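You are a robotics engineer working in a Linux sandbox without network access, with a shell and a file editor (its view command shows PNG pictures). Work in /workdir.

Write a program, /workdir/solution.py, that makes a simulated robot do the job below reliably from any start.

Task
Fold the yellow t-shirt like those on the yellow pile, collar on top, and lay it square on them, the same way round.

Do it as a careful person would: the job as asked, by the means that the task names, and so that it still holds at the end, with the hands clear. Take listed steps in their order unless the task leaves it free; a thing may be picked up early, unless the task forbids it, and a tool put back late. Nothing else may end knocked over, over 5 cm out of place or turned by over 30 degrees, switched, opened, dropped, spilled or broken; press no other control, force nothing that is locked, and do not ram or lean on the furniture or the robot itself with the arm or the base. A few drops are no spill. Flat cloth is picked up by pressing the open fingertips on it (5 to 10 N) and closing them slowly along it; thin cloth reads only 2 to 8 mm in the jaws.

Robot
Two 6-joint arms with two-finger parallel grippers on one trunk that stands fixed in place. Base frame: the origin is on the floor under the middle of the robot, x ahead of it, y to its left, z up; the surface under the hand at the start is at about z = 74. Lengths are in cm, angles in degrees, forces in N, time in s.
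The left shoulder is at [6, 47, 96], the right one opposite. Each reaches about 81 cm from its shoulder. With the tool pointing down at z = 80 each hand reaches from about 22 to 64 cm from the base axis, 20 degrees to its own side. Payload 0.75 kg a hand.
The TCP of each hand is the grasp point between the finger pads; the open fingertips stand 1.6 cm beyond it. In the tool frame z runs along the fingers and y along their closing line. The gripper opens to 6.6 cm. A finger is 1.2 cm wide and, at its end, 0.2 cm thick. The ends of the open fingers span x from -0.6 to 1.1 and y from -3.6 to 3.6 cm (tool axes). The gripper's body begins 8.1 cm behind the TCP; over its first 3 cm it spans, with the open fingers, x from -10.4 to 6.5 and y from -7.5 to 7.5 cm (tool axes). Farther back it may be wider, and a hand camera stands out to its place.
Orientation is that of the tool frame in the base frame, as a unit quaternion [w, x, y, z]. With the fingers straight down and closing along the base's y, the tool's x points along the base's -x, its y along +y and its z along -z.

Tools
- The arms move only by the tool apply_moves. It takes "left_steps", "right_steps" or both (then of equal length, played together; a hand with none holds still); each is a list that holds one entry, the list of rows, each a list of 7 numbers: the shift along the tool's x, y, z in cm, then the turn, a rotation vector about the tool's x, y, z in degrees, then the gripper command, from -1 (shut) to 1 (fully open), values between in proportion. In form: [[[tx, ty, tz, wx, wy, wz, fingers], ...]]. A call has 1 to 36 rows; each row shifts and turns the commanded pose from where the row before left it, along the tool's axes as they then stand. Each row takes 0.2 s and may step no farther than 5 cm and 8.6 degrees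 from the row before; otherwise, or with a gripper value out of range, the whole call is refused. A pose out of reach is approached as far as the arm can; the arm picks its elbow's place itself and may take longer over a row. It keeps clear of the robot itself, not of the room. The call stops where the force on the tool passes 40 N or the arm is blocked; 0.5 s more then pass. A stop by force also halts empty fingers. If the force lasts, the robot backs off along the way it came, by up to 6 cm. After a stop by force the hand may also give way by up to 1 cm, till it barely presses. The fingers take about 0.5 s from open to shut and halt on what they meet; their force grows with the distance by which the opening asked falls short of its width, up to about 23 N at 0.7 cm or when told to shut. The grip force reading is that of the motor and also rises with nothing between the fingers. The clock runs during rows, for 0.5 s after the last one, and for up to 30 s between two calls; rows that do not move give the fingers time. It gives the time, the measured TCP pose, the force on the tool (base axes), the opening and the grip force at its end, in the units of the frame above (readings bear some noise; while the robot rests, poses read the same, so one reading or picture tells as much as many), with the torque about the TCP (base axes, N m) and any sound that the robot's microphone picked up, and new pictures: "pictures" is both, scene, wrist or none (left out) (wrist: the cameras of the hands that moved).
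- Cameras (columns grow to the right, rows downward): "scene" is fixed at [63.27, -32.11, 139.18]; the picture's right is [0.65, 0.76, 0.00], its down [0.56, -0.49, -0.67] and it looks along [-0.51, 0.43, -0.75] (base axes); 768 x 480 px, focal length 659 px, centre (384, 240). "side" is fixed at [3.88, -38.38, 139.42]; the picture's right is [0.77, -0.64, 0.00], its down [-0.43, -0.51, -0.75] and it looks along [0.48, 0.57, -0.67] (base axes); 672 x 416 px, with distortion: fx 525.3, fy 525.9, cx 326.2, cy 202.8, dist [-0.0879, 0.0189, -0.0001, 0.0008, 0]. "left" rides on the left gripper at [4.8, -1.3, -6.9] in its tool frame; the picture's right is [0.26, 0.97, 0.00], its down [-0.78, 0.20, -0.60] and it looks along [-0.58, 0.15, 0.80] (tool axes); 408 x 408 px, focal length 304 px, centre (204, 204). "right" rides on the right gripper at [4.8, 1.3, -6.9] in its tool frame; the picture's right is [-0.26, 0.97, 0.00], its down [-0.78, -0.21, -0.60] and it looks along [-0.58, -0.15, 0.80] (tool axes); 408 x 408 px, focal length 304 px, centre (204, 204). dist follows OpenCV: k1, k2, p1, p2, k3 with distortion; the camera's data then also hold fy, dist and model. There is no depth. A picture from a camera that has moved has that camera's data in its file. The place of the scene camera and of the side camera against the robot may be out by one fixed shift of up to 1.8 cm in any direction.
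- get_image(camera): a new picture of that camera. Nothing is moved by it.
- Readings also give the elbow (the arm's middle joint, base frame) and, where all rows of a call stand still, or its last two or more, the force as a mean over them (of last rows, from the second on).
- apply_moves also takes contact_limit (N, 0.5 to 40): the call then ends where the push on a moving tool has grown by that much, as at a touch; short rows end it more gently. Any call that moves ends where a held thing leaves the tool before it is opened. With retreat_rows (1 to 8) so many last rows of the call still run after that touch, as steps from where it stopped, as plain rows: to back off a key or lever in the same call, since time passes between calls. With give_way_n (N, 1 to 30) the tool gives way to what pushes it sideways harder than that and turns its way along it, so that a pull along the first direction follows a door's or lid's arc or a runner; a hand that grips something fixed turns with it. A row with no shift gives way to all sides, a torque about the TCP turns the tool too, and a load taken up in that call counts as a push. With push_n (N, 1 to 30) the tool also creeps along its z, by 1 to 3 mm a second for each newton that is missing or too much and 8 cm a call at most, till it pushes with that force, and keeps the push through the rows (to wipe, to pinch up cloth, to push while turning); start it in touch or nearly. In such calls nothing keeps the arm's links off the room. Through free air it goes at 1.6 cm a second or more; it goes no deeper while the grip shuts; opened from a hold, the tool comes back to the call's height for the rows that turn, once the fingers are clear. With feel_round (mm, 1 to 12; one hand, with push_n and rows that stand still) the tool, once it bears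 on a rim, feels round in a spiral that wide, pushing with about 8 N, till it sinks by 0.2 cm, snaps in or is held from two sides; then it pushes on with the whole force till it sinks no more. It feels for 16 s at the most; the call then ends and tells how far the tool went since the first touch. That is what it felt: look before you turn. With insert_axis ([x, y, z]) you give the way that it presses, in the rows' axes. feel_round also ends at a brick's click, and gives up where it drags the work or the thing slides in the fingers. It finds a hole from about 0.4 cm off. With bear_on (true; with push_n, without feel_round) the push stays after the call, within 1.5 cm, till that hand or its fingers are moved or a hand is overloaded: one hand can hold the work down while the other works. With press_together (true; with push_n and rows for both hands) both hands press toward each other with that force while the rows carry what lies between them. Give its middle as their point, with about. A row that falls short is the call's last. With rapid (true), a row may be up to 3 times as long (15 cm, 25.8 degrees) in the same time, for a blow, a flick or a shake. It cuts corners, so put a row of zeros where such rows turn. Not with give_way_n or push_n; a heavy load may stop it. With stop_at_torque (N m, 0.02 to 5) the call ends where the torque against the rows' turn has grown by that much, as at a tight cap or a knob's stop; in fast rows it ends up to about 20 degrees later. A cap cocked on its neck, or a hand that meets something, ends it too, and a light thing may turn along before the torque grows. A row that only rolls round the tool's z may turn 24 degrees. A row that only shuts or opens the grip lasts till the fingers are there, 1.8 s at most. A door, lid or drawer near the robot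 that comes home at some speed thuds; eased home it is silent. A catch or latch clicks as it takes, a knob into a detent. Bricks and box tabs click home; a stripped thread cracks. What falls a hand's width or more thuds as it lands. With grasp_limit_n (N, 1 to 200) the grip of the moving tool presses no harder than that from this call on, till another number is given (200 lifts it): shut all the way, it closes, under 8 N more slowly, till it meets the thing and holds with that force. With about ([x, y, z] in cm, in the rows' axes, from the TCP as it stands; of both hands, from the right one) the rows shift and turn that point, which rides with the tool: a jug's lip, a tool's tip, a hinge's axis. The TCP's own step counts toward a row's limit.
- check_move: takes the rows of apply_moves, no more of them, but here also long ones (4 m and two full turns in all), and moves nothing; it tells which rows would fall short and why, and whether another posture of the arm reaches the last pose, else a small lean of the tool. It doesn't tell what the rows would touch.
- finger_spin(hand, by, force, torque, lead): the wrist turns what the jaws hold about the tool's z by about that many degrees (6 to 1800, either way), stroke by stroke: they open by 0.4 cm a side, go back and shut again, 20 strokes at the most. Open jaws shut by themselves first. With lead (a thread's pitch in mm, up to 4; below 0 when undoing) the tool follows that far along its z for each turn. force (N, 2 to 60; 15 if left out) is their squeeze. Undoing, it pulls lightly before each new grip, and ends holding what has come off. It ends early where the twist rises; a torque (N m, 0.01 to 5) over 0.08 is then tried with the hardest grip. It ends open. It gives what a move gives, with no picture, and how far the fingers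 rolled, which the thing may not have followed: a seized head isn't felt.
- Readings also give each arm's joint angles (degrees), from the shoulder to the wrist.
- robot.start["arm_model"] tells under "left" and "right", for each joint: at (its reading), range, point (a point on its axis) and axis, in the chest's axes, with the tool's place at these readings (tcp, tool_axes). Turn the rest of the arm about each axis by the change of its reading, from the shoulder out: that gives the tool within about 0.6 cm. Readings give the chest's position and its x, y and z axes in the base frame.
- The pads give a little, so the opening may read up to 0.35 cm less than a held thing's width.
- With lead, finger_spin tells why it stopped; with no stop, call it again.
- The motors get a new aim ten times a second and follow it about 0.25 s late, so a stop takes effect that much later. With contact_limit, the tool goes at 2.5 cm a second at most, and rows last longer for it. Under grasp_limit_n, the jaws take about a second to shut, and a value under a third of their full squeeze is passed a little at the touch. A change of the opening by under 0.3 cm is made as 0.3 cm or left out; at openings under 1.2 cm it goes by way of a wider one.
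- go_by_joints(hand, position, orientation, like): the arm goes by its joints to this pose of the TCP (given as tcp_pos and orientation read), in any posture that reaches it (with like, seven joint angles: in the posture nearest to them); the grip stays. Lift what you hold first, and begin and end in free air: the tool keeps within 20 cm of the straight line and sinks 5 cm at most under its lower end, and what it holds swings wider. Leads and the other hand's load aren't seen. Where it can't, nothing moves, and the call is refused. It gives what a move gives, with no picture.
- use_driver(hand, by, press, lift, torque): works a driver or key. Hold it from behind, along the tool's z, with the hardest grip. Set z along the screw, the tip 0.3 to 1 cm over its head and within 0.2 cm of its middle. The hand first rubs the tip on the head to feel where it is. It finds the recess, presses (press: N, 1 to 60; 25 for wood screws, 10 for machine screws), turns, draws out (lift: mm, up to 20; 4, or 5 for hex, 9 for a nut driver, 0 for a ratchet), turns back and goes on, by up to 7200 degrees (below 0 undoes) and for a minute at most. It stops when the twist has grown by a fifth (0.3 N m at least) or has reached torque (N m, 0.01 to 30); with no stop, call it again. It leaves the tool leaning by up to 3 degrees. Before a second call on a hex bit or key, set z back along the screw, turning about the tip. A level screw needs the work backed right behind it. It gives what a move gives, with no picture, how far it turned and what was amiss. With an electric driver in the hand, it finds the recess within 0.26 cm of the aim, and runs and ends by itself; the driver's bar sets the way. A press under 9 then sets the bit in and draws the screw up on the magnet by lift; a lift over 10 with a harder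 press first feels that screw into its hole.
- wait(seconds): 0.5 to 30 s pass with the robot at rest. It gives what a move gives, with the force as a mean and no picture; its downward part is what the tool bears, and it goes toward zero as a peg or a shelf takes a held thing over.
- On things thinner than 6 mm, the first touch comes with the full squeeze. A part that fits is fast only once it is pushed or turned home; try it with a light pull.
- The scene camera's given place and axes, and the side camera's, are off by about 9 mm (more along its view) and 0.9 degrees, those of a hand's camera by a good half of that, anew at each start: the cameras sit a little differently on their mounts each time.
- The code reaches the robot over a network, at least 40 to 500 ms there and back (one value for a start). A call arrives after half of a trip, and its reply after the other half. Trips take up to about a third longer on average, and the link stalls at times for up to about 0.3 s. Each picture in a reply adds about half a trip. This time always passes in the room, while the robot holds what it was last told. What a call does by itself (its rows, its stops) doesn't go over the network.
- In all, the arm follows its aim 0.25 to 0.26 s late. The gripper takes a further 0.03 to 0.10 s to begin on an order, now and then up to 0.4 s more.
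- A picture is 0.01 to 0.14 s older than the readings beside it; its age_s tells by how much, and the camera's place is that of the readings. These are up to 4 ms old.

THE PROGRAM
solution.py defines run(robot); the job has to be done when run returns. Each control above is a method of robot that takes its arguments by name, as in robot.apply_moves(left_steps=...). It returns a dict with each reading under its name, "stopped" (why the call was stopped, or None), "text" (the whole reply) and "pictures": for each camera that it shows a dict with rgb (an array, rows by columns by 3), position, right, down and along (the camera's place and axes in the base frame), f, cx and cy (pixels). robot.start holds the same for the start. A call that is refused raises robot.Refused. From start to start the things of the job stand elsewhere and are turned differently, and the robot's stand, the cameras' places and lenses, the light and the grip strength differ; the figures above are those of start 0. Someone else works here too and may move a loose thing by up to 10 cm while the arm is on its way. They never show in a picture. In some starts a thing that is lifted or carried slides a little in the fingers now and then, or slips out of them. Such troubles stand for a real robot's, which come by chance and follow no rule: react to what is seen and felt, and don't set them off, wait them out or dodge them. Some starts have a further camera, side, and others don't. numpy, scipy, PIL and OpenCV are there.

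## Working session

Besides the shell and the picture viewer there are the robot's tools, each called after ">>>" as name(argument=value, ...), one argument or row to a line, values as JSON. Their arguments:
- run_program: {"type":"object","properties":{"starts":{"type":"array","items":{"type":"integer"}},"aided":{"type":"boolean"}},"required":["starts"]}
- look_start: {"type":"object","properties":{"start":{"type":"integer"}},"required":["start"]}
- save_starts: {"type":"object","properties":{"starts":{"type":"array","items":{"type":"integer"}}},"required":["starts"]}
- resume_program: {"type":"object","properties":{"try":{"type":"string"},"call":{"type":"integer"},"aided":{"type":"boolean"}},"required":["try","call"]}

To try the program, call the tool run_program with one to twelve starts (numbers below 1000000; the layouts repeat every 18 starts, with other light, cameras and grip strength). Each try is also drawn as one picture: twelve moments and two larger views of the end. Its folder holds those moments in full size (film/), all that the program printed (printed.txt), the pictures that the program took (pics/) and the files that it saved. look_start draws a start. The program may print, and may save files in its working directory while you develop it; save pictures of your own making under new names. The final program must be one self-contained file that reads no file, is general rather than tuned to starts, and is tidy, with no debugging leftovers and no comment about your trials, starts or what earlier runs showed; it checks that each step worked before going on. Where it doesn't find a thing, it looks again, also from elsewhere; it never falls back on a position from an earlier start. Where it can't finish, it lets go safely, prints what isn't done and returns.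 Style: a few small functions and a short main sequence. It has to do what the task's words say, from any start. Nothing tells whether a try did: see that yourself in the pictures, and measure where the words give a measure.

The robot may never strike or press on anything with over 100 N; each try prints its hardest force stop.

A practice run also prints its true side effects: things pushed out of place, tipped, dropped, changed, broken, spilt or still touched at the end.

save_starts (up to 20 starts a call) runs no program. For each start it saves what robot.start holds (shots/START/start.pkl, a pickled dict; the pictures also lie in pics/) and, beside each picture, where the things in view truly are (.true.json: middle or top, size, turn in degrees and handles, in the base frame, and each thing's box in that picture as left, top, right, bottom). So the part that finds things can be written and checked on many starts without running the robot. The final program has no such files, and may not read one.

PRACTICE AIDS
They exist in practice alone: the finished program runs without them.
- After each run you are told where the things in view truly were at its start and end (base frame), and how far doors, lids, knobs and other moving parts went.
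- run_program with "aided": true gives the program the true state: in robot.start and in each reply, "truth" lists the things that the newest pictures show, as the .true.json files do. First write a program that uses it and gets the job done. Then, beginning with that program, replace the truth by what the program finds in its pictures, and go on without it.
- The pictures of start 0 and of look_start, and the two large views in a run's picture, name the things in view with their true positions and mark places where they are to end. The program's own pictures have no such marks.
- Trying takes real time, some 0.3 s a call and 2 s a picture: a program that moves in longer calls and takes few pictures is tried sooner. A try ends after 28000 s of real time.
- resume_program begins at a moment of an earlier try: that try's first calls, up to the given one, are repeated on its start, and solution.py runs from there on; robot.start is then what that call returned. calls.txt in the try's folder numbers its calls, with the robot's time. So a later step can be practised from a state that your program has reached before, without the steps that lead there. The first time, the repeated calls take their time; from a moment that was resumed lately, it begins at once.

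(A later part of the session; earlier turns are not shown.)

```bash
cd /workdir; cat dev/main.py
```

```text
"""Fold the yellow t-shirt and lay it on the yellow pile.

Points and directions on the table are complex numbers, x + iy. A hand's pose is an array:
fingertip x, y, z, then yaw, tilt (along the closing line), lean (across it) and grip command.
"""
import re

import cv2
import numpy as np
from scipy.ndimage import map_coordinates
from scipy.optimize import least_squares
from scipy.spatial.transform import Rotation as Rot

HANDS = ("left", "right")
SIDE = {"left": 1, "right": -1}
X, Y, Z, YAW, TILT, LEAN, GRIP = range(7)
DOWN = Rot.from_euler("y", 180, degrees=True)
TIP, WRIST, REACH = 1.6, 21.6, 58.5  # fingertip beyond the TCP, wrist behind it, wrist from the shoulder
TABLE = 74.0
PILE_TOP, PILE_LENGTH, PILE_WIDTH = 78.2, 22.9, 18.9
LOOK = {"left": (28, 24, 115, -92, 11, -8, 1), "right": (28, -24, 115, 92, -11, -8, 1),
        "pile": (29, -44, 116, 92, -11, -14, 1)}
CELL = 0.25
GRID = np.arange(10, 92, CELL)[None, :] + 1j * np.arange(-78, 46, CELL)[:, None]


class Trouble(Exception):
    """A step did not work."""


def unit(degrees):
    return np.exp(1j * np.radians(degrees))


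def angle(direction):
    return np.angle(direction, deg=True)


# ---------------------------------------------------------------- moving

def pose(at, z, yaw, tilt=0, lean=0, grip=1):
    return np.array([at.real, at.imag, z, yaw, tilt, lean, grip], float)


def change(p, by=0j, **values):
    q = p + [by.real, by.imag, 0, 0, 0, 0, 0]
    for name, value in values.items():
        q[("x", "y", "z", "yaw", "tilt", "lean", "grip").index(name)] = value
    return q


def rotation(p):
    return Rot.from_euler("ZXY", [p[YAW], p[TILT], -p[LEAN]], degrees=True) * DOWN


def behind(p, distance):
    return p[:3] - rotation(p).apply([0, 0, distance])


def stretch(hand, p):
    """How far the arm has to reach for a pose; a low wrist, which strains the shoulder, counts as farther."""
    wrist = behind(p, WRIST) - [6, 47 * SIDE[hand], 96]
    return np.linalg.norm(wrist) + max(0, -wrist[2] - 1) * 0.7


def bearing(hand, p):
    return unit(angle((behind(p, WRIST) - [6, 47 * SIDE[hand], 96]) @ [1, 1j, 0]))


def within_reach(hand, p, axis):
    """The pose, slanted about one axis by no more than the arm needs to get there."""
    options = [p + extra * np.eye(7)[axis] for extra in sorted(range(-50, 51, 2), key=abs)]
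    return min(options, key=lambda q: max(stretch(hand, q), REACH))


def easy_yaw(hand, yaw):
    """Of the two yaws with this closing line, the one that is easier on the wrist."""
    easy = -55 * SIDE[hand]
    return easy + (yaw - easy + 90) % 180 - 90


class Arms:
    """Moves the hands through poses and keeps track of where they are commanded to be."""

    def __init__(self, robot):
        self.robot, self.reply = robot, robot.start
        self.aim = {hand: np.zeros(7) for hand in HANDS}
        self.aim = {hand: change(self.reading(hand), grip=1) for hand in HANDS}
        self.askew = {hand: np.zeros(3) for hand in HANDS}

    def trued(self, hand, p):
        """The pose to ask for so that the hand, which sits askew on its arm, truly stands as wanted."""
        x, y, z = self.askew[hand]
        level = (x + 1j * y) * bearing(hand, p) / bearing(hand, np.array(LOOK[hand], float)) / unit(p[YAW])
        return p + [0, 0, 0, -z, -level.real, level.imag, 0]

    def reading(self, hand):
        turn = Rot.from_quat(np.roll(self.reply[hand + "_orientation"], -1))
        yaw, tilt, lean = (turn * DOWN.inv()).as_euler("ZXY", degrees=True)
        aim = self.aim[hand]
        tip = self.reply[hand + "_tcp_pos"] + turn.apply([0, 0, TIP])
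        return np.array([*tip, aim[YAW] + (yaw - aim[YAW] + 180) % 360 - 180, tilt, -lean, aim[GRIP]])

    def width(self, hand):
        return self.reply[hand + "_grip_width"]

    def go(self, ways, step=4.0, grip_step=0.7, hold=0, **options):
        """Take each hand through its list of poses, all in step, and hold for some rows."""
        path = {hand: [self.aim[hand]] for hand in ways}
        for goals in zip(*ways.values()):
            gaps = [goal - path[hand][-1] for hand, goal in zip(ways, goals)]
            count = max(max(np.linalg.norm(g[:3]) / step, np.linalg.norm(g[3:6]) / 6.5, abs(g[GRIP]) / grip_step, 1)
                        for g in gaps)
            for hand, goal in zip(ways, goals):
                path[hand] += list(np.linspace(path[hand][-1], goal, int(np.ceil(count)) + 1)[1:])
        path = {hand: poses[1:] + poses[-1:] * hold for hand, poses in path.items()}
        pictures = options.pop("pictures", None)
        while count := len(next(iter(path.values()))):
            if pictures and count <= 36:
                options["pictures"] = pictures
            self.send({hand: poses[:36] for hand, poses in path.items()}, options)
            path = {hand: poses[36:] for hand, poses in path.items()}

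    def send(self, path, options):
        steps = {}
        for hand, poses in path.items():
            steps[hand + "_steps"] = [[
                [*rotation(p).inv().apply(behind(q, TIP) - behind(p, TIP)).tolist(),
                 *(rotation(p).inv() * rotation(q)).as_rotvec(degrees=True).tolist(), float(np.clip(q[GRIP], -1, 1))]
                for p, q in zip([self.aim[hand]] + poses, poses)]]
            self.aim[hand] = poses[-1]
        self.reply = self.robot.apply_moves(**steps, **options)
        short = re.search(r"\w+ hand out of reach.*", self.reply["text"])
        trouble = self.reply["stopped"] or (short and short[0])
        if trouble or "push_n" in options:
            self.aim.update({hand: self.reading(hand) for hand in path})
        if trouble:
            raise Trouble(trouble)

    def rise(self, hands=HANDS, z=88):
        self.go({hand: [change(self.aim[hand], z=max(z, self.aim[hand][Z]))] for hand in hands})

    def hover(self, spots):
        """Come down from above to just over the spots."""
        self.go({hand: [within_reach(hand, change(p, z=p[Z] + 12), TILT), change(p, z=p[Z] + 4)]
                 for hand, p in spots.items()})
        self.go({hand: [change(p, z=p[Z] + 0.6)] for hand, p in spots.items()}, step=1.2, hold=1)

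    def shut_on(self, hands, press):
        self.go({hand: [self.aim[hand]] for hand in hands}, hold=PRESS_ROWS, push_n=press)
        for _ in range(4):
            try:
                return self.go({hand: [self.aim[hand]] * 2 + [change(self.aim[hand], grip=-1)] for hand in hands},
                               grip_step=0.2, hold=1, push_n=press)
            except Trouble:
                for hand in hands:
                    self.aim[hand][GRIP] = self.width(hand) / 3.3 - 1.1

    def pinch(self, spots, least, press=7):
        """Press the open fingertips on the cloth and close them along it, till each hand holds enough layers."""
        spots = {hand: self.trued(hand, p) for hand, p in spots.items()}
        self.hover(spots)
        self.shut_on(spots, press)
        for tilt in (0, 3, -3):
            spots = {hand: p for hand, p in spots.items() if self.width(hand) < least}
            if not spots:
                return
            again = {hand: change(p, z=p[Z] + 1.5, tilt=p[TILT] + tilt, grip=min(1, p[GRIP] + 0.3)) for hand, p in spots.items()}
            self.go({hand: [change(self.aim[hand], z=self.aim[hand][Z] + 0.4), change(p, z=p[Z] - 0.5), p,
                            change(p, z=p[Z] - 0.9)] for hand, p in again.items()}, hold=1)
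            self.shut_on(spots, press + 3)


PRESS, PRESS_ROWS = 7, 5

# ---------------------------------------------------------------- seeing


def grow(mask, cells):
    return cv2.dilate(mask.astype(np.uint8), cv2.getStructuringElement(cv2.MORPH_ELLIPSE, (2 * cells + 1,) * 2)) > 0


def sample(image, at):
    return map_coordinates(image, [at.imag, at.real], float, order=1, mode="nearest")


def distance_field(mask):
    """Distance to the mask's edge in cells, below zero inside."""
    inside = mask.astype(np.uint8)
    field = cv2.distanceTransform(1 - inside, cv2.DIST_L2, 5) - cv2.distanceTransform(inside, cv2.DIST_L2, 5)
    return cv2.GaussianBlur(field - 0.5 * np.sign(field), (0, 0), 1)


def contours(mask, least):
    found = cv2.findContours(mask.astype(np.uint8), cv2.RETR_EXTERNAL, cv2.CHAIN_APPROX_NONE)[0]
    return [c for c in found if cv2.contourArea(c) > least]


def filled(shape, outlines):
    return cv2.drawContours(np.zeros(shape, np.uint8), outlines, -1, 1, -1) > 0


class View:
    """One picture of a hand's camera: where it shows yellow cloth, and where the fingers hide the table."""

    def __init__(self, picture, error):
        self.picture, self.error = picture, error
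        self.centre = picture["cx"] + 1j * picture["cy"] - (0.5 + 0.5j)
        self.rgb = cv2.GaussianBlur(picture["rgb"].astype(np.float32), (0, 0), 0.8)
        r, g, b = self.rgb.transpose(2, 0, 1)
        tone = (np.minimum(r, g) - b) / (np.minimum(r, g) + 6) * (g > 0.55 * r) * (g < 1.15 * r)
        level, light = (np.median(a[tone > 0.5]) if (tone > 0.5).any() else 1 for a in (tone, r))
        yellow = (tone > 0.6 * level) & (r > 0.2 * light)
        dark = (self.rgb.max(2) < 0.42 * light) & ~yellow
        labels = cv2.connectedComponents(cv2.morphologyEx(dark.astype(np.uint8), cv2.MORPH_OPEN, np.ones((5, 5))))[1]
        self.hidden = grow(np.isin(labels, np.r_[labels[:, 0], labels[:, -1], labels[-1]]) & (labels > 0), 4)
        self.hidden |= np.pad(np.zeros(np.subtract(r.shape, 6), bool), 3, constant_values=True)
        self.blobs = contours(~grow(~grow(yellow, 2), 2), 500)
        self.yellow = filled(r.shape, self.blobs)

    def camera(self):
        axes = [self.picture[name] for name in ("right", "down", "along")]
        return self.picture["position"] + self.error[:3], Rot.from_rotvec(self.error[3:], degrees=True).apply(axes)

    def pixel(self, at, z):
        place, axes = self.camera()
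        q = (np.stack([at.real, at.imag, np.full(at.shape, z)], -1) - place) @ axes.T
        return self.centre + self.picture["f"] * (q[..., 0] + 1j * q[..., 1]) / np.maximum(q[..., 2], 1)

    def point(self, pixel, z):
        place, axes = self.camera()
        q = (pixel - self.centre) / self.picture["f"]
        ray = np.c_[q.real, q.imag, np.ones(len(q))] @ axes
        return (place + ray * ((z - place[2]) / np.minimum(ray[:, 2:], -0.05)))[:, :2] @ [1, 1j]


def calibrate(views, z=TABLE + 0.3):
    """Correct the cameras until they agree on the outline of the flat shirt. Gives what is left, in pixels."""
    if not all(view.blobs for view in views):
        return np.inf
    blobs = [max(view.blobs, key=cv2.contourArea) for view in views]
    fields = [distance_field(filled(view.yellow.shape, [blob])) for view, blob in zip(views, blobs)]
    edges = []
    for view, blob, field in zip(views, blobs, fields):
        edge = blob[::2, 0] @ [1, 1j]
        edge = edge[sample(view.hidden, edge) == 0]
        normal = sample(np.gradient(field, axis=1), edge) + 1j * sample(np.gradient(field, axis=0), edge)
        edges.append(edge - normal * sample(field, edge))
    pairs = [(a, b) for a in range(len(views)) for b in range(len(views)) if a != b]

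    def across(errors, images):
        for view, error in zip(views, errors.reshape(-1, 6)):
            view.error = error
        return np.concatenate([sample(images[b], views[b].pixel(views[a].point(edges[a], z), z)) for a, b in pairs])

    def misfit(errors, seen, soft):
        gaps = across(errors, fields)[seen] / soft
        return np.r_[0.5 * gaps / np.hypot(1, gaps / 3), errors / np.tile([0.5, 0.5, 0.5, 3, 3, 3], len(views))]

    errors = np.zeros(6 * len(views))
    for soft in (20, 10, 10, 5, 2, 1, 1):
        seen = across(errors, [view.hidden for view in views]) == 0
        errors = least_squares(misfit, errors, args=(seen, soft), max_nfev=20).x
    return np.percentile(abs(across(errors, fields)[seen]), 80)


class Shape:
    """A patch of yellow cloth as seen from above: its cells, and the points of its edge that are in plain sight."""

    def __init__(self, outline, seen):
        self.mask = filled(GRID.shape, [outline])
        self.cells = GRID[self.mask]
        columns, rows = outline[:, 0].T
        self.edge = GRID[rows, columns][~grow(~seen, 2)[rows, columns]]
        self.area, self.middle = len(self.cells) * CELL ** 2, self.cells.mean()
        self.field = distance_field(self.mask) * CELL

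    def outside(self, at):
        return sample(self.field, (at - GRID[0, 0]) / CELL) + CELL / 2


def shapes(views, heights):
    """The patches that are yellow in every view that shows them, at each of these heights."""
    yellow, seen = np.ones(GRID.shape, bool), np.zeros(GRID.shape, bool)
    for view in views:
        for z in heights:
            pixel = view.pixel(GRID, z)
            shown = sample(view.hidden, pixel) == 0
            yellow &= ~shown | (sample(view.yellow, pixel) > 0.5)
            seen |= shown
    solid = grow(~grow(~(yellow & seen), 2), 2)
    return [Shape(outline, seen) for outline in contours(solid, 120 / CELL ** 2)]


class Frame:
    """A place and a direction on the table."""

    def __init__(self, origin, direction):
        self.origin, self.direction = origin, direction

    def world(self, local):
        return self.origin + self.direction * local

    def local(self, world):
        return (world - self.origin) / self.direction

    def fitted(self, points, outside, keep=lambda local: slice(None)):
        """The frame nearby in which the kept points lie on the edge of a model."""
        frame = self
        for soft in (3, 1, 0.4):
            local = frame.local(points)[keep(frame.local(points))]
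            pivot = local.mean()

            def moved(x):
                return Frame(frame.world(pivot + x[0] + 1j * x[1] - pivot * unit(x[2])), frame.direction * unit(x[2]))

            frame = moved(least_squares(lambda x: outside(moved(x).local(frame.world(local))), np.zeros(3),
                                        loss="cauchy", f_scale=soft, max_nfev=30).x)
        local = frame.local(points)
        frame.misfit = np.percentile(abs(outside(local[keep(local)])), 80)
        return frame


class Pattern:
    """The flat shirt in its own frame: from the middle of the neck, real toward the hem."""

    def __init__(self, shape):
        def lopsided(x):
            axis = Frame(shape.middle + 1j * unit(x[0]) * x[1], unit(x[0]))
            return shape.outside(axis.world(axis.local(shape.edge).conj()))

        turn = min(range(0, 180, 3), key=lambda a: abs(lopsided((a, 0))).mean())
        turn, shift = least_squares(lopsided, (turn, 0.1), diff_step=1e-3, loss="cauchy", f_scale=0.5).x
        axis = Frame(shape.middle + 1j * unit(turn) * shift, unit(turn))
        local = axis.local(shape.cells)
        if local.real[abs(local.imag).argmax()] > 0:
            axis, local = Frame(axis.origin, -axis.direction), -local
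        top = local.real[abs(local.imag) < 1].min()
        self.shape, self.frame = shape, Frame(axis.world(top), axis.direction)
        self.length = local.real[abs(local.imag) < 5].max() - top
        self.shoulder = local.real[abs(abs(local.imag) - PILE_WIDTH / 2) < 0.5].min() - top
        self.half_span = abs(local.imag).max()

    def outside(self, local):
        return np.minimum(*(self.shape.outside(self.frame.world(p)) for p in (local, local.conj())))


def box(length, width):
    def outside(local):
        return np.maximum(abs(local.real) - length / 2, abs(local.imag) - width / 2)
    return outside


def enclosing(shape, toward):
    """The frame in the middle of the least rectangle round a shape, along the side nearest to a direction."""
    (x, y), _, turn = cv2.minAreaRect(np.c_[shape.cells.real, shape.cells.imag].astype(np.float32))
    return Frame(x + 1j * y, max((unit(turn + 90 * k) for k in range(4)), key=lambda d: (d / toward).real))


class Eyes:
    """Looks through the hands' cameras from fixed poses, where their errors stay the same."""

    def __init__(self, arms):
        self.arms = arms
        self.errors = {name: np.zeros(6) for name in LOOK}

    def views(self, *names):
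        hands = {name: "left" if name == "left" else "right" for name in names}
        self.arms.rise(hands.values())
        self.arms.go({hand: [np.array(LOOK[name], float)] for name, hand in hands.items()}, hold=3, pictures="wrist")
        return [View(self.arms.reply["pictures"][hand], self.errors[name]) for name, hand in hands.items()]

    def first_look(self):
        views = self.views("pile") + self.views("left", "right")
        self.fit = calibrate(views)
        self.errors = dict(zip(("pile", "left", "right"), (view.error for view in views)))
        self.arms.askew = {hand: self.errors[hand][3:] for hand in HANDS}
        return Pattern(max(shapes(views[1:], [TABLE + 0.3]), key=lambda shape: shape.area))

    def cloth(self, near):
        found = shapes(self.views("left", "right"), [TABLE + 0.6])
        return min(found, key=lambda shape: shape.outside(np.array([near]))[0])

    def pile(self, near, top=PILE_TOP):
        views = self.views("left", "right") if near.imag > -22 else self.views("pile")
        shape = min(shapes(views, [TABLE + 1, top - 0.3]), key=lambda shape: abs(shape.middle - near))
        return enclosing(shape, 1)


# ---------------------------------------------------------------- the steps

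def turn_cloth(arms, shirt, goal, spots):
    """Press two hands on the cloth at two of its own points and slide it from one frame to another."""
    middle, turn = np.mean(spots), angle(goal.direction / shirt.direction)
    frames = [Frame(shirt.world(middle) * (1 - t) + goal.world(middle) * t, shirt.direction * unit(turn * t))
              for t in np.linspace(0, 1, 13)]
    spread = 1 + np.minimum(1, np.linspace(0, 3, 13)) * PULL / abs(spots[0] - middle)
    tracks = [np.array([f.world((spot - middle) * k) for f, k in zip(frames, spread)]) for spot in spots]
    ways = {}
    for hand, track in zip(HANDS, sorted(tracks, key=lambda track: -track.imag.mean())):
        outward = track - (6 + 47j * SIDE[hand])
        far = abs(outward).argmax()
        yaw = easy_yaw(hand, angle(outward[far]) + turn * (6 - far) / 12)
        ways[hand] = [within_reach(hand, pose(at, TABLE + 0.5, yaw + turn * (k - 6) / 12), LEAN)
                      for k, at in enumerate(track)]
    arms.hover({hand: way[0] for hand, way in ways.items()})
    arms.go({hand: [change(way[0], z=SLIDE_Z)] for hand, way in ways.items()}, step=0.8, hold=1)
    arms.go({hand: [change(p, z=SLIDE_Z) for p in way[1:]] for hand, way in ways.items()}, step=2.5, hold=1)
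    arms.rise(z=TABLE + 6)


PULL, SLIDE_Z = 0.35, TABLE - 0.3
SPOTS, STRIP_SPOTS, HALF, STRIP_Y = (5.5 + 8j, 37 - 8.5j), (12, 35 + 1j), 8.7, 13
OPENING, LEANS = 0, {-1: -10, 1: 28}
FOLD = [(2, 5, 10), (14, 18.5, 32), (14, 18.5, 32), (11, 16, 32), (4, 8, 30), (0.5, 4, 24), (-1.5, 1.3, 14)]


def fold_side(arms, pattern, shirt, side):
    """Lift the shirt along a fold line till its side hangs free, and lay it down with the side beneath."""
    outward, along = 1j * side * shirt.direction, shirt.direction
    spots = {}
    for hand, u in (("left", pattern.shoulder + 3.5), ("right", pattern.length - 2)):
        spots[hand] = pose(shirt.world(u + 1j * side * HALF), TABLE + 0.3, angle(along * SIDE[hand]),
                           lean=LEANS[side], grip=OPENING)
    arms.pinch(spots, 0.24)

    def crest(inward, height, tilt, grip=-1):
        return {hand: change(p, -inward * outward - 0.5 * SIDE[hand] * along, z=TABLE + height,
                             tilt=-side * SIDE[hand] * tilt, grip=grip) for hand, p in spots.items()}

    def follow(points, **options):
        arms.go({hand: [crest(*point)[hand] for point in points] for hand in HANDS}, **options)

    follow(FOLD, step=2.2, hold=1)
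    inward, height, tilt = FOLD[-1]
    follow([(inward, height + 0.1, tilt, -0.3), (inward - 1.5, height + 3, tilt - 5, -0.3), (inward, 12, 0, 0)], step=2.5)
    return Frame(shirt.origin - inward * outward, shirt.direction)


def push_pile(arms, hand, pile, goal, side, lean):
    """Push the pile by one side, with both fingertips, along the arc to the goal, as far as the hand reaches."""
    turn = angle(goal.direction / pile.direction)
    chord = (goal.origin - pile.origin) / (pile.direction * side * unit(turn / 2))
    depth = (PILE_WIDTH if side.imag else PILE_LENGTH) / 2
    offset = np.clip(-depth * chord.imag / chord.real - 120 * np.radians(turn) / chord.real, -5.5, 5.5)
    way = []
    for t in np.linspace(0, 1, 25):
        heading = pile.direction * side * unit(turn * t)
        middle = pile.origin + chord * t * np.sinc(turn * t / 360) / np.sinc(turn / 360) * heading / unit(turn * t / 2)
        yaw = angle(pile.direction * side)
        flip = easy_yaw(hand, yaw + turn / 2) - turn / 2 - yaw
        p = pose(middle + heading * (-depth - 0.6 + 1j * offset), TABLE + 1, yaw + flip + turn * t,
                 lean=lean * unit(flip).real)
        p = within_reach(hand, p, LEAN)
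        p[Z] += 0.8 * abs(unit(p[LEAN]).imag)
        if way and (stretch(hand, p) > REACH or abs(p[LEAN]) > 40):
            break
        way.append(p)
    arms.hover({hand: within_reach(hand, change(way[0], -2.5 * pile.direction * side, z=way[0][Z] - 0.3), LEAN)})
    lift = 0.4
    for part in np.array_split(way, max(1, int(abs(chord) * t / 6))):
        lift += 0.8 * (part[0][Z] - arms.reading(hand)[Z])
        lift = np.clip(lift, -0.3, 1.6)
        arms.go({hand: [arms.trued(hand, change(p, z=p[Z] + lift)) for p in part]}, step=1.6)
    arms.go({hand: [change(arms.aim[hand], -2 * heading, z=arms.aim[hand][Z] + 0.5)]})
    return middle


def fetch_goal(pile, y):
    """Where one push can bring the pile, as near as it gets to the place that suits both hands."""
    options = []
    for heading in range(-10, 15, 2):
        for crab in range(-18, 19, 3):
            turn = heading - angle(pile.direction)
            way = 1j * pile.direction * unit(turn / 2 + crab)
            rise = y - 8.75 - PILE_LENGTH / 2 * abs(unit(heading).imag) - pile.origin.imag
            at = pile.origin + way * rise / way.imag
            cost = abs(at.real - 36.5) + 0.1 * abs(heading - 5) + 0.05 * abs(crab) + 3 * max(0, abs(turn) / abs(rise) - 1.1) * 5
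            options.append((cost, Frame(at, unit(heading))))
    return min(options, key=lambda option: option[0])[1]


HALF_OPENING, INSET, TENSION, HALF_LEANS = 0.5, 1.8, 0.3, (19, 27)
ROLL = [(0.5, 5, -10), (9, 14.5, -38), (9.5, 15, -38), (0, 12, -20), (-12, 11, -5), (-21, 6, 0), (-25, 1.6, 3)]
SNAP = dict(pictures="both")
MODE, CORNER, CORNER_OPENING, CORNER_PRESS, DRAG_H = "II", 4, 0.5, 9, 11


class Crest:
    """Both hands holding the cloth near its two edges, on a line across it."""

    def __init__(self, arms, width):
        self.arms, self.half = arms, width / 2 - INSET

    def poses(self, frame, forward, z, tilt=0, grip=-1):
        leans = dict(zip(HANDS, HALF_LEANS))
        return {hand: within_reach(hand, pose(frame.world(forward + 1j * SIDE[hand] * self.half), z,
                                              angle(frame.direction) - 90 * SIDE[hand], -SIDE[hand] * tilt,
                                              leans[hand], grip), LEAN) for hand in HANDS}

    def take(self, frame, forward, opening, least, press=7):
        self.arms.pinch(self.poses(frame, forward, TABLE + 0.8, 0, opening), least, press)
        self.half += TENSION

    def follow(self, frame, floor, points, **options):
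        ways = [self.poses(frame, forward, floor + z, *rest) for forward, z, *rest in points]
        self.arms.go({hand: [way[hand] for way in ways] for hand in HANDS}, **options, **SNAP)

    def release(self, frame, floor, forward, z, tilt, away):
        self.follow(frame, floor, [(forward, z + 0.1, tilt, -0.2), (forward + away, z + 3, tilt, -0.2),
                                   (forward + away, 12, 0, -0.2)], step=2.5)


def across(shape, at):
    """The frame on the cloth's middle line at some way from its middle, and its width there."""
    frame = enclosing(shape, 1)
    local = frame.local(shape.cells)
    at = at(local.real.min(), local.real.max())
    side = local.imag[abs(local.real - at) < 2]
    return Frame(frame.world(at + 0.5j * (side.min() + side.max())), frame.direction), np.ptp(side)


def fold_half(arms, shape):
    strip, width = across(shape, lambda near, far: far - 22.6)
    crest = Crest(arms, width)
    crest.take(strip, 0, HALF_OPENING, 0.55)
    shift = 25 - (strip.origin.real + ROLL[-1][0])
    points = ROLL[:1] + [(f + shift, z, t) for f, z, t in ROLL[1:]]
    crest.follow(strip, TABLE, points[:3], step=2, hold=1)
    crest.follow(strip, TABLE, points[3:5], step=2)
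    crest.follow(strip, TABLE, points[5:], step=2, hold=1)
    crest.release(strip, TABLE, *points[-1], -0.5)


def carry_onto(arms, shape, pile):
    packet, width = across(shape, lambda near, far: far - 1.5 - CORNER)
    crest = Crest(arms, width)
    crest.take(packet, 0, CORNER_OPENING, 1.0, CORNER_PRESS)
    length = packet.origin.real - shape.cells.real.min()
    crest.follow(packet, TABLE, [(-1, 5, 0), (-8, 15, 0), (-14, length + 8, 0)], step=2, hold=1)
    crest.follow(pile, PILE_TOP, [(-9.5, length + 4, 0)], step=1.6, hold=3)
    end = 10 - CORNER
    crest.follow(pile, PILE_TOP, [(-9.5, length + 1, 0), (-4, length - 4, -5), (end - 3, 7, -5), (end, 2.2, 0)], step=1.6, hold=1)
    crest.release(pile, PILE_TOP, end, 2.2, 0, 0)


def slide_out(arms, shape, goal):
    packet, _ = across(shape, lambda near, far: near + 12)
    way = [within_reach("right", pose(at, TABLE + 0.8, angle(goal + 12 - 6 + 47j)), LEAN)
           for at in np.linspace(packet.origin, goal + 12, 8)]
    way = [arms.trued("right", p) for p in way]
    arms.hover({"right": way[0]})
    arms.go({"right": [arms.aim["right"]]}, hold=4, push_n=5)
    arms.go({"right": [change(p, z=arms.aim["right"][Z]) for p in way]}, step=1.6, hold=1, push_n=5)


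def drag_onto(arms, shape, pile):
    packet, width = across(shape, lambda near, far: near + 2.2)
    crest = Crest(arms, width)
    crest.take(packet, 0, 0.2, 0.55)
    crest.follow(packet, TABLE, [(0, 4, -10), (-3, 4.2 + DRAG_H * 0.6, -20)], step=2)
    crest.follow(pile, PILE_TOP, [(6, DRAG_H, -20), (-2, DRAG_H, -10)], step=1.6)
    crest.follow(pile, PILE_TOP, [(-7, DRAG_H * 0.6, 0), (-9.5, 2.2, 0)], step=1.6, hold=1)
    crest.release(pile, PILE_TOP, -9.5, 2.2, 0, -0.3)


def run(robot):
    arms = Arms(robot)
    eyes = Eyes(arms)
    pattern = eyes.first_look()
    shirt, length = pattern.frame, pattern.length
    centre = shirt.world(length / 2)
    centre = max(centre.real, 45) + 1j * (centre.imag + np.clip(1 - centre.imag, -4.5, 4.5))
    goal = Frame(centre + 1j * length / 2, -1j)
    turn_cloth(arms, shirt, goal, SPOTS)
    shape = eyes.cloth(centre)
    shirt = goal.fitted(shape.edge, pattern.outside)
    shirt = fold_side(arms, pattern, shirt, -1)
    shape = eyes.cloth(centre)
    shirt = shirt.fitted(shape.edge, pattern.outside, lambda local: local.imag > -5)
    shirt = fold_side(arms, pattern, shirt, 1)
    shape = eyes.cloth(centre)
    strip = enclosing(shape, shirt.direction)
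    goal = Frame(50 + (9j if MODE == "II" else -2j) + length / 2, -1)
    turn_cloth(arms, Frame(strip.world(-length / 2), strip.direction), goal, STRIP_SPOTS)
    shape = eyes.cloth(goal.world(length / 2))
    fold_half(arms, shape)
    shape = eyes.cloth(shape.middle - 14)
    home = eyes.pile(44 - 44j)
    if MODE == "II":
        target = fetch_goal(home, shape.cells.imag.min() - 2)
    else:
        target = fetch_goal(home, 4)
        slide_out(arms, shape, target.world(14))
        eyes.cloth(target.world(25))
    push_pile(arms, "right", home, target, 1j, 18)
    pile = eyes.pile(target.origin)
    shape = eyes.cloth(shape.middle if MODE == "II" else target.world(25))
    (carry_onto if MODE == "II" else drag_onto)(arms, shape, pile)
    pile = eyes.pile(pile.origin, PILE_TOP + 1)
    near = push_pile(arms, "left", pile, home, -1j, 30)
    arms.go({"left": [change(arms.aim["left"], 5j, z=92), np.array(LOOK["left"], float)]})
    pile = eyes.pile(near, PILE_TOP + 1)
    push_pile(arms, "right", pile, home, -1j, 30)
    eyes.pile(home.origin, PILE_TOP + 1)
```

```bash
cd /workdir; cat dev/dbg.py dev/var.py dev/mk.sh; cat dev/dry2.py
```

```text
# ================= DEBUG LAYER
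import sys, pickle, traceback
np.set_printoptions(precision=1, suppress=True, linewidth=200)
KEYS={(63.3, -32.1, 139.2): 0, (65.6, -29.2, 135.3): 1, (60.6, -45.7, 122.9): 2, (59.2, 38.2, 129.1): 3, (1.4, -37.3, 138.0): 4, (1.8, 29.3, 142.8): 5, (70.2, 1.2, 140.8): 6, (3.6, 32.7, 144.5): 7, (65.9, 41.5, 122.8): 8, (-10.4, 39.6, 125.4): 9, (3.0, -36.6, 133.7): 10, (66.1, 36.2, 124.5): 11, (65.2, 22.4, 140.3): 12, (27.5, 48.4, 132.5): 13, (-4.5, 45.8, 125.4): 14, (66.5, -8.4, 142.6): 15, (55.2, 42.6, 131.5): 16, (68.5, 11.3, 139.8): 17}
PILES={0:(37.2,-45.5,-57),1:(42.4,-41.2,-121),2:(34.1,-44,-75),3:(44.6,-45.1,-113),4:(57.6,-51.8,-117),5:(38.7,-43.3,-117),6:(50.4,-37.5,-76),7:(46,-45,-71),8:(39.8,-42.4,-120),9:(44.9,-42.2,-114),10:(37.8,-45.2,-109),11:(58.3,-47.7,-89),12:(41.6,-41.2,-82),13:(35.8,-37.7,-58),14:(37.1,-38.7,-88),15:(51.7,-41.6,-113),16:(39,-47.8,-103),17:(36.3,-45,-118)}
def log(*a):
    with open('log.txt','a') as f: print(*a,file=f)
def joints(h,p):
    M=rotation(p).as_matrix(); w=p[:3]-21.6*M[:,2]-[6,47*SIDE[h],96]; d=np.linalg.norm(w); L1,L2=30.58,30.0
    az=np.arctan2(w[1],w[0]); e=np.array([np.cos(az),np.sin(az),0]); s=np.array([-e[1],e[0],0])
    el=np.arcsin(w[2]/d)+np.arccos(np.clip((L1*L1+d*d-L2*L2)/(2*L1*d),-1,1))
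    f=w-L1*(np.cos(el)*e+[0,0,np.sin(el)]); f/=np.linalg.norm(f)
    a,b,c=Rot.from_matrix(np.stack([np.cross(s,f),s,f],1).T@M).as_euler('ZYZ',degrees=True)
    return np.array([-SIDE[h]*np.degrees(az),78.7-np.degrees(el),d,-SIDE[h]*a,b,-SIDE[h]*c,w[0]+6])
class D: n=0; sheet=[]; truth=[]; views=None; calls=0
def caller():
    return '/'.join([f.name for f in traceback.extract_stack() if f.name not in('run','send','go','_send','caller','_run','<module>','follow','views_','main','<lambda>') and 'solution' in f.filename][-3:])
def _send(s,path,options,old=Arms.send):
    tag=caller(); err=''; D.calls+=1
    for h,ps in path.items():
        J=np.array([joints(h,p) for p in [s.aim[h]]+ps])
        if J[:,2].max()>59.8 or abs(J[:,5]).max()>168 or J[:,4].max()>122 or abs(np.diff(J[:,[3,5]],axis=0)).max()>25 or J[:,1].max()>69 or J[:,6].min()<21.5: log('LIMIT',tag,h,J.min(0),J.max(0))
    want={h:ps[-1] for h,ps in path.items()}
    try: old(s,path,options)
    except Trouble as e: err=str(e)[:170]; raise
    finally:
        D.truth=s.reply.get('truth') or D.truth
        for h in path: log(f"{D.calls:3d} {tag} t={s.reply['time_s']:.0f} {h[0]}",want[h],'off',(s.reading(h)-want[h])[:6],'F',np.array(s.reply[h+'_contact_force']),'w',s.width(h),err and 'ERR '+err)
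        if options.get('pictures')=='both': log('SNAP',D.calls,[(t['neck'],t['own_corners']) for t in s.reply.get('truth',[]) if 'neck' in t])
        if tag.endswith('shut_on') and want[h][GRIP]<-.9: log('PINCH',{h[0]:s.width(h) for h in path})
Arms.send=_send
def top(views,z=74.5,x=(14,76),y=(-64,34),k=5):
    G=np.arange(x[1],x[0],-1/k)[:,None]+1j*np.arange(y[1],y[0],-1/k)[None,:]; out=np.zeros(G.shape+(3,)); W=np.zeros(G.shape)+1e-9
    for v in views:
        p=v.pixel(G,z); c=v.camera()[0]; w=(sample(v.hidden,p)==0)/(abs(G-c[0]-1j*c[1])**2+50**2)**4*1e14
        im=v.picture['rgb'].astype('f'); im=im*190/np.median(im[...,0][v.yellow]) if v.yellow.any() else im
        out+=cv2.remap(im,p.real.astype('f'),p.imag.astype('f'),cv2.INTER_CUBIC)*w[...,None]; W+=w
    im=np.clip(out/W[...,None],0,255).astype(np.uint8)
    for a in range(20,80,10):
        for b in range(-60,40,10): cv2.circle(im,(int((y[1]-b)*k),int((x[1]-a)*k)),1,(0,0,255),-1)
    return im
def views_(s,*names,old=Eyes.views):
    V=old(s,*names); D.views=V; D.n+=1
    cv2.imwrite(f'L{D.n:02d}.png',top(V,74.5 if 'pile' not in caller()[-5:] else 78.7)[:,:,::-1])
    t=[(t['centre'],t['yaw']) if 'yaw' in t else ('neck',t['neck'],'hem',t['own_corners'][:2],'top',t['top_z']) for t in D.truth if 'shirt' in t['name']]
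    log(f'LOOK {D.n} call {D.calls}',caller(),t); return V
Eyes.views=views_
def _pile(s,near,top=PILE_TOP,old=Eyes.pile):
    F=old(s,near,top); log('PILE',f'{F.origin:.1f} {angle(F.direction):.1f}'); return F
Eyes.pile=_pile
def profile(shape,F):
    L=F.local(shape.cells); us=np.arange(3,43,5.5); s=[L.imag[abs(L.real-u)<.5] for u in us]
    log('PROF',f'{F.origin:.1f} {angle(F.direction):.1f} u {L.real.min():.1f} {L.real.max():.1f}','lo',np.array([a.min() if len(a) else 0 for a in s]),'hi',np.array([a.max() if len(a) else 0 for a in s]))
def wrap(name,fn):
    old=globals()[name]; globals()[name]=lambda *a,**k: fn(old,*a,**k)
def _fitted(s,points,outside,keep=lambda local:slice(None),old=Frame.fitted):
    F=old(s,points,outside,keep); log('FIT',caller(),f'{F.origin:.1f} {angle(F.direction):.1f} misfit {F.misfit:.2f} from {s.origin:.1f} {angle(s.direction):.1f}'); return F
Frame.fitted=_fitted
def _cloth(s,near,old=Eyes.cloth):
    S=old(s,near); F=enclosing(S,-1j if np.ptp(S.cells.imag)>np.ptp(S.cells.real)-8 else -1); L=F.local(S.cells)
    profile(S,Frame(F.world(L.real.min()+1.5),F.direction)); return S
Eyes.cloth=_cloth
_run=run
def run(robot):
    k=KEYS.get(tuple(robot.start['pictures']['scene']['position'].round(1)),-1)
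    v=VARIANTS.get(k,{}); globals().update(v); log('VARIANT',k,v)
    try: _run(robot)
    except Exception: log('CRASH',traceback.format_exc()[-600:])
R1=[(0.5, 5, -10), (9, 11.5, -38), (9.5, 12, -38), (0, 10, -20), (-12, 9, -5), (-21, 5, 0), (-25, 1.6, 3)]
R2=[(0.5, 5, -10), (8, 16.5, -38), (8.5, 17, -38), (0, 13, -20), (-12, 12, -5), (-21, 7, 0), (-25, 1.6, 3)]
VARIANTS={0:dict(MODE='R',ROLL=R2),2:dict(MODE='R',DRAG_H=7),7:dict(MODE='R',DRAG_H=14),13:dict(MODE='R'),
 8:dict(ROLL=R2),12:dict(CORNER=2.3,CORNER_OPENING=1),14:dict(CORNER=5,CORNER_OPENING=1,CORNER_PRESS=12),10:dict(ROLL=R1,CORNER=3,CORNER_OPENING=1,CORNER_PRESS=6)}
cd /workdir; cat dev/main.py dev/dbg.py dev/var.py > solution.py
# motion-only dry run: fake eyes
import sys,os,importlib.util,numpy as np,json,glob,cv2
sys.path.insert(0,'/workdir/dev'); from fake import Fake; import ortho as O
sp=importlib.util.spec_from_file_location('s','/workdir/solution.py'); m=importlib.util.module_from_spec(sp); sp.loader.exec_module(m)
os.chdir('/workdir'); T={s:[t for t in O.truth(s) if 'neck' in t][0] for s in range(18)}; os.chdir('/tmp'); os.system('rm -f log.txt')
class Pat: length=43.5; shoulder=.6
def rect(F,l,w):
    return m.Shape(m.contours(m.box(l,w)(F.local(m.GRID))<0,10)[0],np.ones(m.GRID.shape,bool))
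m.Arms.width=lambda s,h:2
base=dict(m.__dict__)
for s in map(int,sys.argv[1:]):
    m.log('==',s); m.__dict__.update(base); m.__dict__.update(m.VARIANTS.get(s,{}))
    A=m.Arms(Fake(s)); N=T[s]['neck'][0]+1j*T[s]['neck'][1]; F=m.Frame; L=43.5
    def look(): A.rise(); A.go({h:[np.array(m.LOOK[h],float)] for h in m.HANDS})
    look(); shirt=F(N,m.unit(3)); c=shirt.world(L/2); c=max(c.real,45)+1j*(c.imag+np.clip(1-c.imag,-4.5,4.5)); g=F(c+1j*L/2,-1j)
    m.turn_cloth(A,shirt,g,m.SPOTS); look(); g=m.fold_side(A,Pat,g,-1); look(); g=m.fold_side(A,Pat,g,1); look()
    y=9j if m.MODE=='II' else -2j
    m.turn_cloth(A,g,F(50+y+L/2,-1),m.STRIP_SPOTS); look(); m.fold_half(A,rect(F(50.5+y,1),44,18)); look(); P=rect(F(36+y,1),23,18)
    x,yy,a=m.PILES[s]; home=F(x+1j*yy,m.unit(a+90)); t=m.fetch_goal(home,-2 if m.MODE=='II' else 4); m.log('== goal',f'{home.origin:.0f} {a+90} -> {t.origin:.1f} {m.angle(t.direction):.0f}')
    if m.MODE!='II': m.slide_out(A,P,t.world(14)); look(); P=rect(F(t.world(25.5),1),23,18)
    m.push_pile(A,'right',home,t,1j,18); look(); (m.carry_onto if m.MODE=='II' else m.drag_onto)(A,P,t); look()
    nr=m.push_pile(A,'left',t,home,-1j,30); sh=abs(nr-t.origin)/abs(t.origin-home.origin)
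    m.push_pile(A,'right',F(nr,t.direction*m.unit(sh*m.angle(home.direction/t.direction))),home,-1j,30)
os.system("grep -E 'LIMIT|==' log.txt | cut -c1-150")
```

```bash
cd /workdir; for s in 0 2 7 13 8 10 12 14; do echo "=== $s"; grep -E 'ERR|CRASH|PINCH|Trouble' runs/013_start$s/log.txt | cut -c1-230; done; ls runs/013_start0 runs/013_start0/pics | head -70
```

```text
=== 0
PINCH {'l': 0.59, 'r': 0.31}
PINCH {'l': 0.31, 'r': 0.35}
PINCH {'l': 0.74, 'r': 0.78}
 59 push_pile t=167 r [ 32.  -22.8  74.9 100.5  -0.7  18.8   1. ] off [ 1.1 -6.7  0.5  1.6 -1.  -0.5] F [ 0.6  0.8 -0.4] w 6.55 ERR stopped in row 5 (right hand): the force on the tool passed its limit at 40 N (the readings are fr
CRASH ^^^^^^^^^^^^^^^^^^^^^^^^^^^^^^^^^^^^^^^^^^^^^^^^^^^^^^^^^^^^^^^^
    raise Trouble(trouble)
<run_path>.Trouble: stopped in row 5 (right hand): the force on the tool passed its limit at 40 N (the readings are from after the stop); the commanded pose is now the measured one
=== 2
PINCH {'l': 0.33, 'r': 0.59}
PINCH {'l': 0.33, 'r': 0.33}
PINCH {'l': 0.69, 'r': 0.68}
 53 push_pile/hover t=157 r [ 34.1 -57.3  78.9 106.6   0.   18.    1. ] off [ 0.1  2.1  9.1  2.7 -1.1 -1. ] F [ 2.6  0.1 -0.9] w 6.55 ERR stopped in row 14 (right hand): the arm was blocked; the commanded pose is now the measured 
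CRASH ^^^^^^^^^^^^^^^^^^^^^^^^^^^^^^^^^^^^^^^^^
    raise Trouble(trouble)
<run_path>.Trouble: stopped in row 14 (right hand): the arm was blocked; the commanded pose is now the measured one
=== 7
PINCH {'l': 0.3, 'r': 0.32}
PINCH {'l': 0.28, 'r': 0.21}
PINCH {'r': 0.21}
PINCH {'r': 0.16}
 30 fold_side/pinch t=79 r [ 51.  -18.4  74.9  88.9  -6.7  22.6   0.3] off [-0.7 -0.  -1.2 -0.1  7.2 -0.5] F [0.4 0.4 1.2] w 4.32 ERR stopped in row 3 (right hand): the force on the tool passed its limit at 40 N (the readings are 
CRASH  ^^^^^^^^^^^^^^^^^^^^^^^^^^^^^^^^^^^^^^^^^^^^^^^^^^^^^^^^^^^^^^^
    raise Trouble(trouble)
<run_path>.Trouble: stopped in row 3 (right hand): the force on the tool passed its limit at 40 N (the readings are from after the stop); the commanded pose is now the measured one
=== 13
PINCH {'l': 0.33, 'r': 0.33}
PINCH {'l': 0.3, 'r': 0.33}
PINCH {'l': 0.48, 'r': 0.63}
PINCH {'l': 0.52}
PINCH {'l': 0.55}
 64 push_pile t=181 r [ 31.5 -22.5  75.3  97.4   1.6  17.9   1. ] off [ 0.7 -2.4  0.4 -0.2 -0.2 -0.5] F [ 0.8  0.2 -1.1] w 6.59 ERR stopped in row 5 (right hand): the force on the tool passed its limit at 40 N (the readings are fr
CRASH ^^^^^^^^^^^^^^^^^^^^^^^^^^^^^^^^^^^^^^^^^^^^^^^^^^^^^^^^^^^^^^^^
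    raise Trouble(trouble)
<run_path>.Trouble: stopped in row 5 (right hand): the force on the tool passed its limit at 40 N (the readings are from after the stop); the commanded pose is now the measured one
=== 8
PINCH {'l': 0.37, 'r': 0.34}
PINCH {'l': 0.34, 'r': 0.58}
PINCH {'l': 0.82, 'r': 0.41}
PINCH {'r': 0.41}
PINCH {'r': 0.71}
 67 take/pinch/shut_on t=195 l [ 40.7  16.3  74.4 -87.2   0.8  16.5  -1. ] off [-0.  -0.5 -0.  -0.8  0.3  0.5] F [-0.4  1.4  5.2] w 0.58 ERR stopped in row 9 (left hand): the held thing left the tool; the commanded pose is now the
 67 take/pinch/shut_on t=195 r [40.1 -1.1 74.7 89.1  1.7 26.2 -1. ] off [ 0.6  0.2  0.  -0.9 -0.5  0.6] F [ 0.6 -0.4  4.9] w 0.68 ERR stopped in row 9 (left hand): the held thing left the tool; the commanded pose is now the measur
PINCH {'l': 0.58, 'r': 0.68}
PINCH {'l': 0.41, 'r': 0.48}
PINCH {'l': 0.41, 'r': 0.85}
 74 take/pinch/shut_on t=220 l [ 40.9  16.8  74.5 -87.    3.5  16.5  -1. ] off [-0.1 -0.4 -0.1 -0.3 -0.   0.1] F [ 0.  -0.6  3.6] w 0.78 ERR stopped in row 10 (left hand): the held thing left the tool; the commanded pose is now th
 74 take/pinch/shut_on t=220 r [40.4 -0.8 74.7 89.1  4.  26.6 -1. ] off [ 0.9  0.2 -0.1 -1.1 -0.3  0.6] F [1.1 0.1 3.4] w 0.65 ERR stopped in row 10 (left hand): the held thing left the tool; the commanded pose is now the measured
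PINCH {'l': 0.78, 'r': 0.65}
PINCH {'l': 0.48, 'r': 0.51}
 78 take/pinch/shut_on t=233 l [ 40.6  16.3  74.2 -87.5  -2.8  16.8  -1. ] off [-0.2 -0.2  0.1 -0.3 -0.  -0.1] F [-1.4  0.9  6.5] w 4.62 ERR stopped in row 4 (right hand): the force on the tool passed its limit at 40 N (the readin
 78 take/pinch/shut_on t=233 r [40.3 -0.7 74.6 88.2 -0.9 26.2 -1. ] off [-0.6  0.1 -0.1  0.7  0.4 -0.3] F [-4.  -4.9  7.8] w 4.39 ERR stopped in row 4 (right hand): the force on the tool passed its limit at 40 N (the readings are 
PINCH {'l': 4.62, 'r': 4.39}
 79 take/pinch/shut_on t=234 l [ 40.4  16.1  74.3 -87.7  -2.8  16.7  -1. ] off [ 0.  -0.3  0.   0.3 -0.1  0.3] F [-0.9 -0.1  5.5] w 3.4 ERR stopped in row 3 (right hand): the force on the tool passed its limit at 40 N (the reading
 79 take/pinch/shut_on t=234 r [39.7 -0.6 74.5 88.9 -0.5 25.9 -1. ] off [ 0.1  0.2 -0.   0.3 -0.2  0.2] F [-2.5 -2.8  5.6] w 3.23 ERR stopped in row 3 (right hand): the force on the tool passed its limit at 40 N (the readings are 
PINCH {'l': 3.4, 'r': 3.23}
 80 take/pinch/shut_on t=236 l [ 40.4  15.8  74.3 -87.4  -2.9  17.   -1. ] off [ 0.1 -0.3  0.   0.3  0.1  0.5] F [-1.5  0.2  5.4] w 2.18 ERR stopped in row 3 (right hand): the force on the tool passed its limit at 40 N (the readin
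 80 take/pinch/shut_on t=236 r [39.9 -0.4 74.5 89.2 -0.7 26.1 -1. ] off [ 0.3  0.3 -0.  -0.1 -0.1  0.3] F [ 1.7  0.7 -0.2] w 2.31 ERR stopped in row 3 (right hand): the force on the tool passed its limit at 40 N (the readings are 
PINCH {'l': 2.18, 'r': 2.31}
 81 take/pinch/shut_on t=237 l [ 40.5  15.6  74.4 -87.1  -2.7  17.5  -1. ] off [ 0.1 -0.2 -0.   0.4  0.2  0.2] F [-0.4 -0.1  5.6] w 1.19 ERR stopped in row 3 (right hand): the force on the tool passed its limit at 40 N (the readin
 81 take/pinch/shut_on t=237 r [40.2 -0.1 74.5 89.  -0.9 26.4 -1. ] off [ 0.3  0.4  0.  -0.1 -0.5  0.4] F [-2.2 -0.2  1.1] w 1.29 ERR stopped in row 3 (right hand): the force on the tool passed its limit at 40 N (the readings are 
PINCH {'l': 1.19, 'r': 1.29}
=== 10
PINCH {'l': 0.39, 'r': 0.48}
PINCH {'l': 0.28, 'r': 0.0}
PINCH {'r': 0.23}
PINCH {'r': 0.3}
PINCH {'l': 0.62, 'r': 0.64}
 53 push_pile/hover t=158 r [ 35.9 -58.   78.9  71.1   0.   18.    1. ] off [-0.1  1.9  8.6  4.  -0.1 -1.6] F [ 1.4 -1.3 -2. ] w 6.6 ERR stopped in row 11 (right hand): the arm was blocked; the commanded pose is now the measured o
CRASH ^^^^^^^^^^^^^^^^^^^^^^^^^^^^^^^^^^^^^^^^^
    raise Trouble(trouble)
<run_path>.Trouble: stopped in row 11 (right hand): the arm was blocked; the commanded pose is now the measured one
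=== 12
PINCH {'l': 0.27, 'r': 0.34}
PINCH {'l': 0.31, 'r': 0.31}
PINCH {'l': 0.71, 'r': 0.68}
PINCH {'l': 0.68, 'r': 0.75}
PINCH {'l': 0.78, 'r': 0.54}
PINCH {'l': 0.71, 'r': 0.54}
PINCH {'l': 0.75, 'r': 0.68}
 79 push_pile t=241 l [ 30.5  -9.7  76.1 -97.6  -0.2  34.3   1. ] off [ 0.7  1.7 -0.8  0.4 -0.8 -0.9] F [ 2.2 -7.3  2.7] w 6.6 ERR stopped in row 7 (left hand): the force on the tool passed its limit at 40 N (the readings are from
CRASH ^^^^^^^^^^^^^^^^^^^^^^^^^^^^^^^^^^^^^^^^^^^^^^^^^^^^^^^^^^^^^^^^^
    raise Trouble(trouble)
<run_path>.Trouble: stopped in row 7 (left hand): the force on the tool passed its limit at 40 N (the readings are from after the stop); the commanded pose is now the measured one
=== 14
PINCH {'l': 0.3, 'r': 0.23}
PINCH {'r': 0.65}
PINCH {'l': 0.3, 'r': 0.23}
PINCH {'r': 0.27}
PINCH {'l': 0.68, 'r': 0.65}
 57 push_pile t=166 r [ 37.6 -24.4  75.7  93.   -0.7  17.7   1. ] off [ 0.4 -5.3 -0.1 -1.8 -0.4 -0.2] F [-0.4 -0.5 -1.6] w 6.61 ERR stopped in row 7 (right hand): the force on the tool passed its limit at 40 N (the readings are fr
CRASH ^^^^^^^^^^^^^^^^^^^^^^^^^^^^^^^^^^^^^^^^^^^^^^^^^^^^^^^^^^^^^^^^
    raise Trouble(trouble)
<run_path>.Trouble: stopped in row 7 (right hand): the force on the tool passed its limit at 40 N (the readings are from after the stop); the commanded pose is now the measured one
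runs/013_start0:
L01.png
L02.png
L03.png
L04.png
L05.png
L06.png
L07.png
L08.png
L09.png
calls.txt
film
film.png
log.txt
pics
printed.txt
solution.py

runs/013_start0/pics:
000_left.json
000_left.png
000_right.json
000_right.png
000_scene.json
000_scene.png
000_side.json
000_side.png
002_right.json
002_right.png
005_left.json
005_left.png
005_right.json
005_right.png
014_left.json
014_left.png
014_right.json
014_right.png
026_left.json
026_left.png
026_right.json
026_right.png
037_left.json
037_left.png
037_right.json
037_right.png
047_left.json
047_left.png
047_right.json
047_right.png
055_left.json
055_left.png
055_right.json
055_right.png
055_scene.json
055_scene.png
056_left.json
056_left.png
056_right.json
056_right.png
056_scene.json
056_scene.png
057_left.json
057_left.png
057_right.json
057_right.png
057_scene.json
057_scene.png
058_left.json
058_left.png
058_right.json
```

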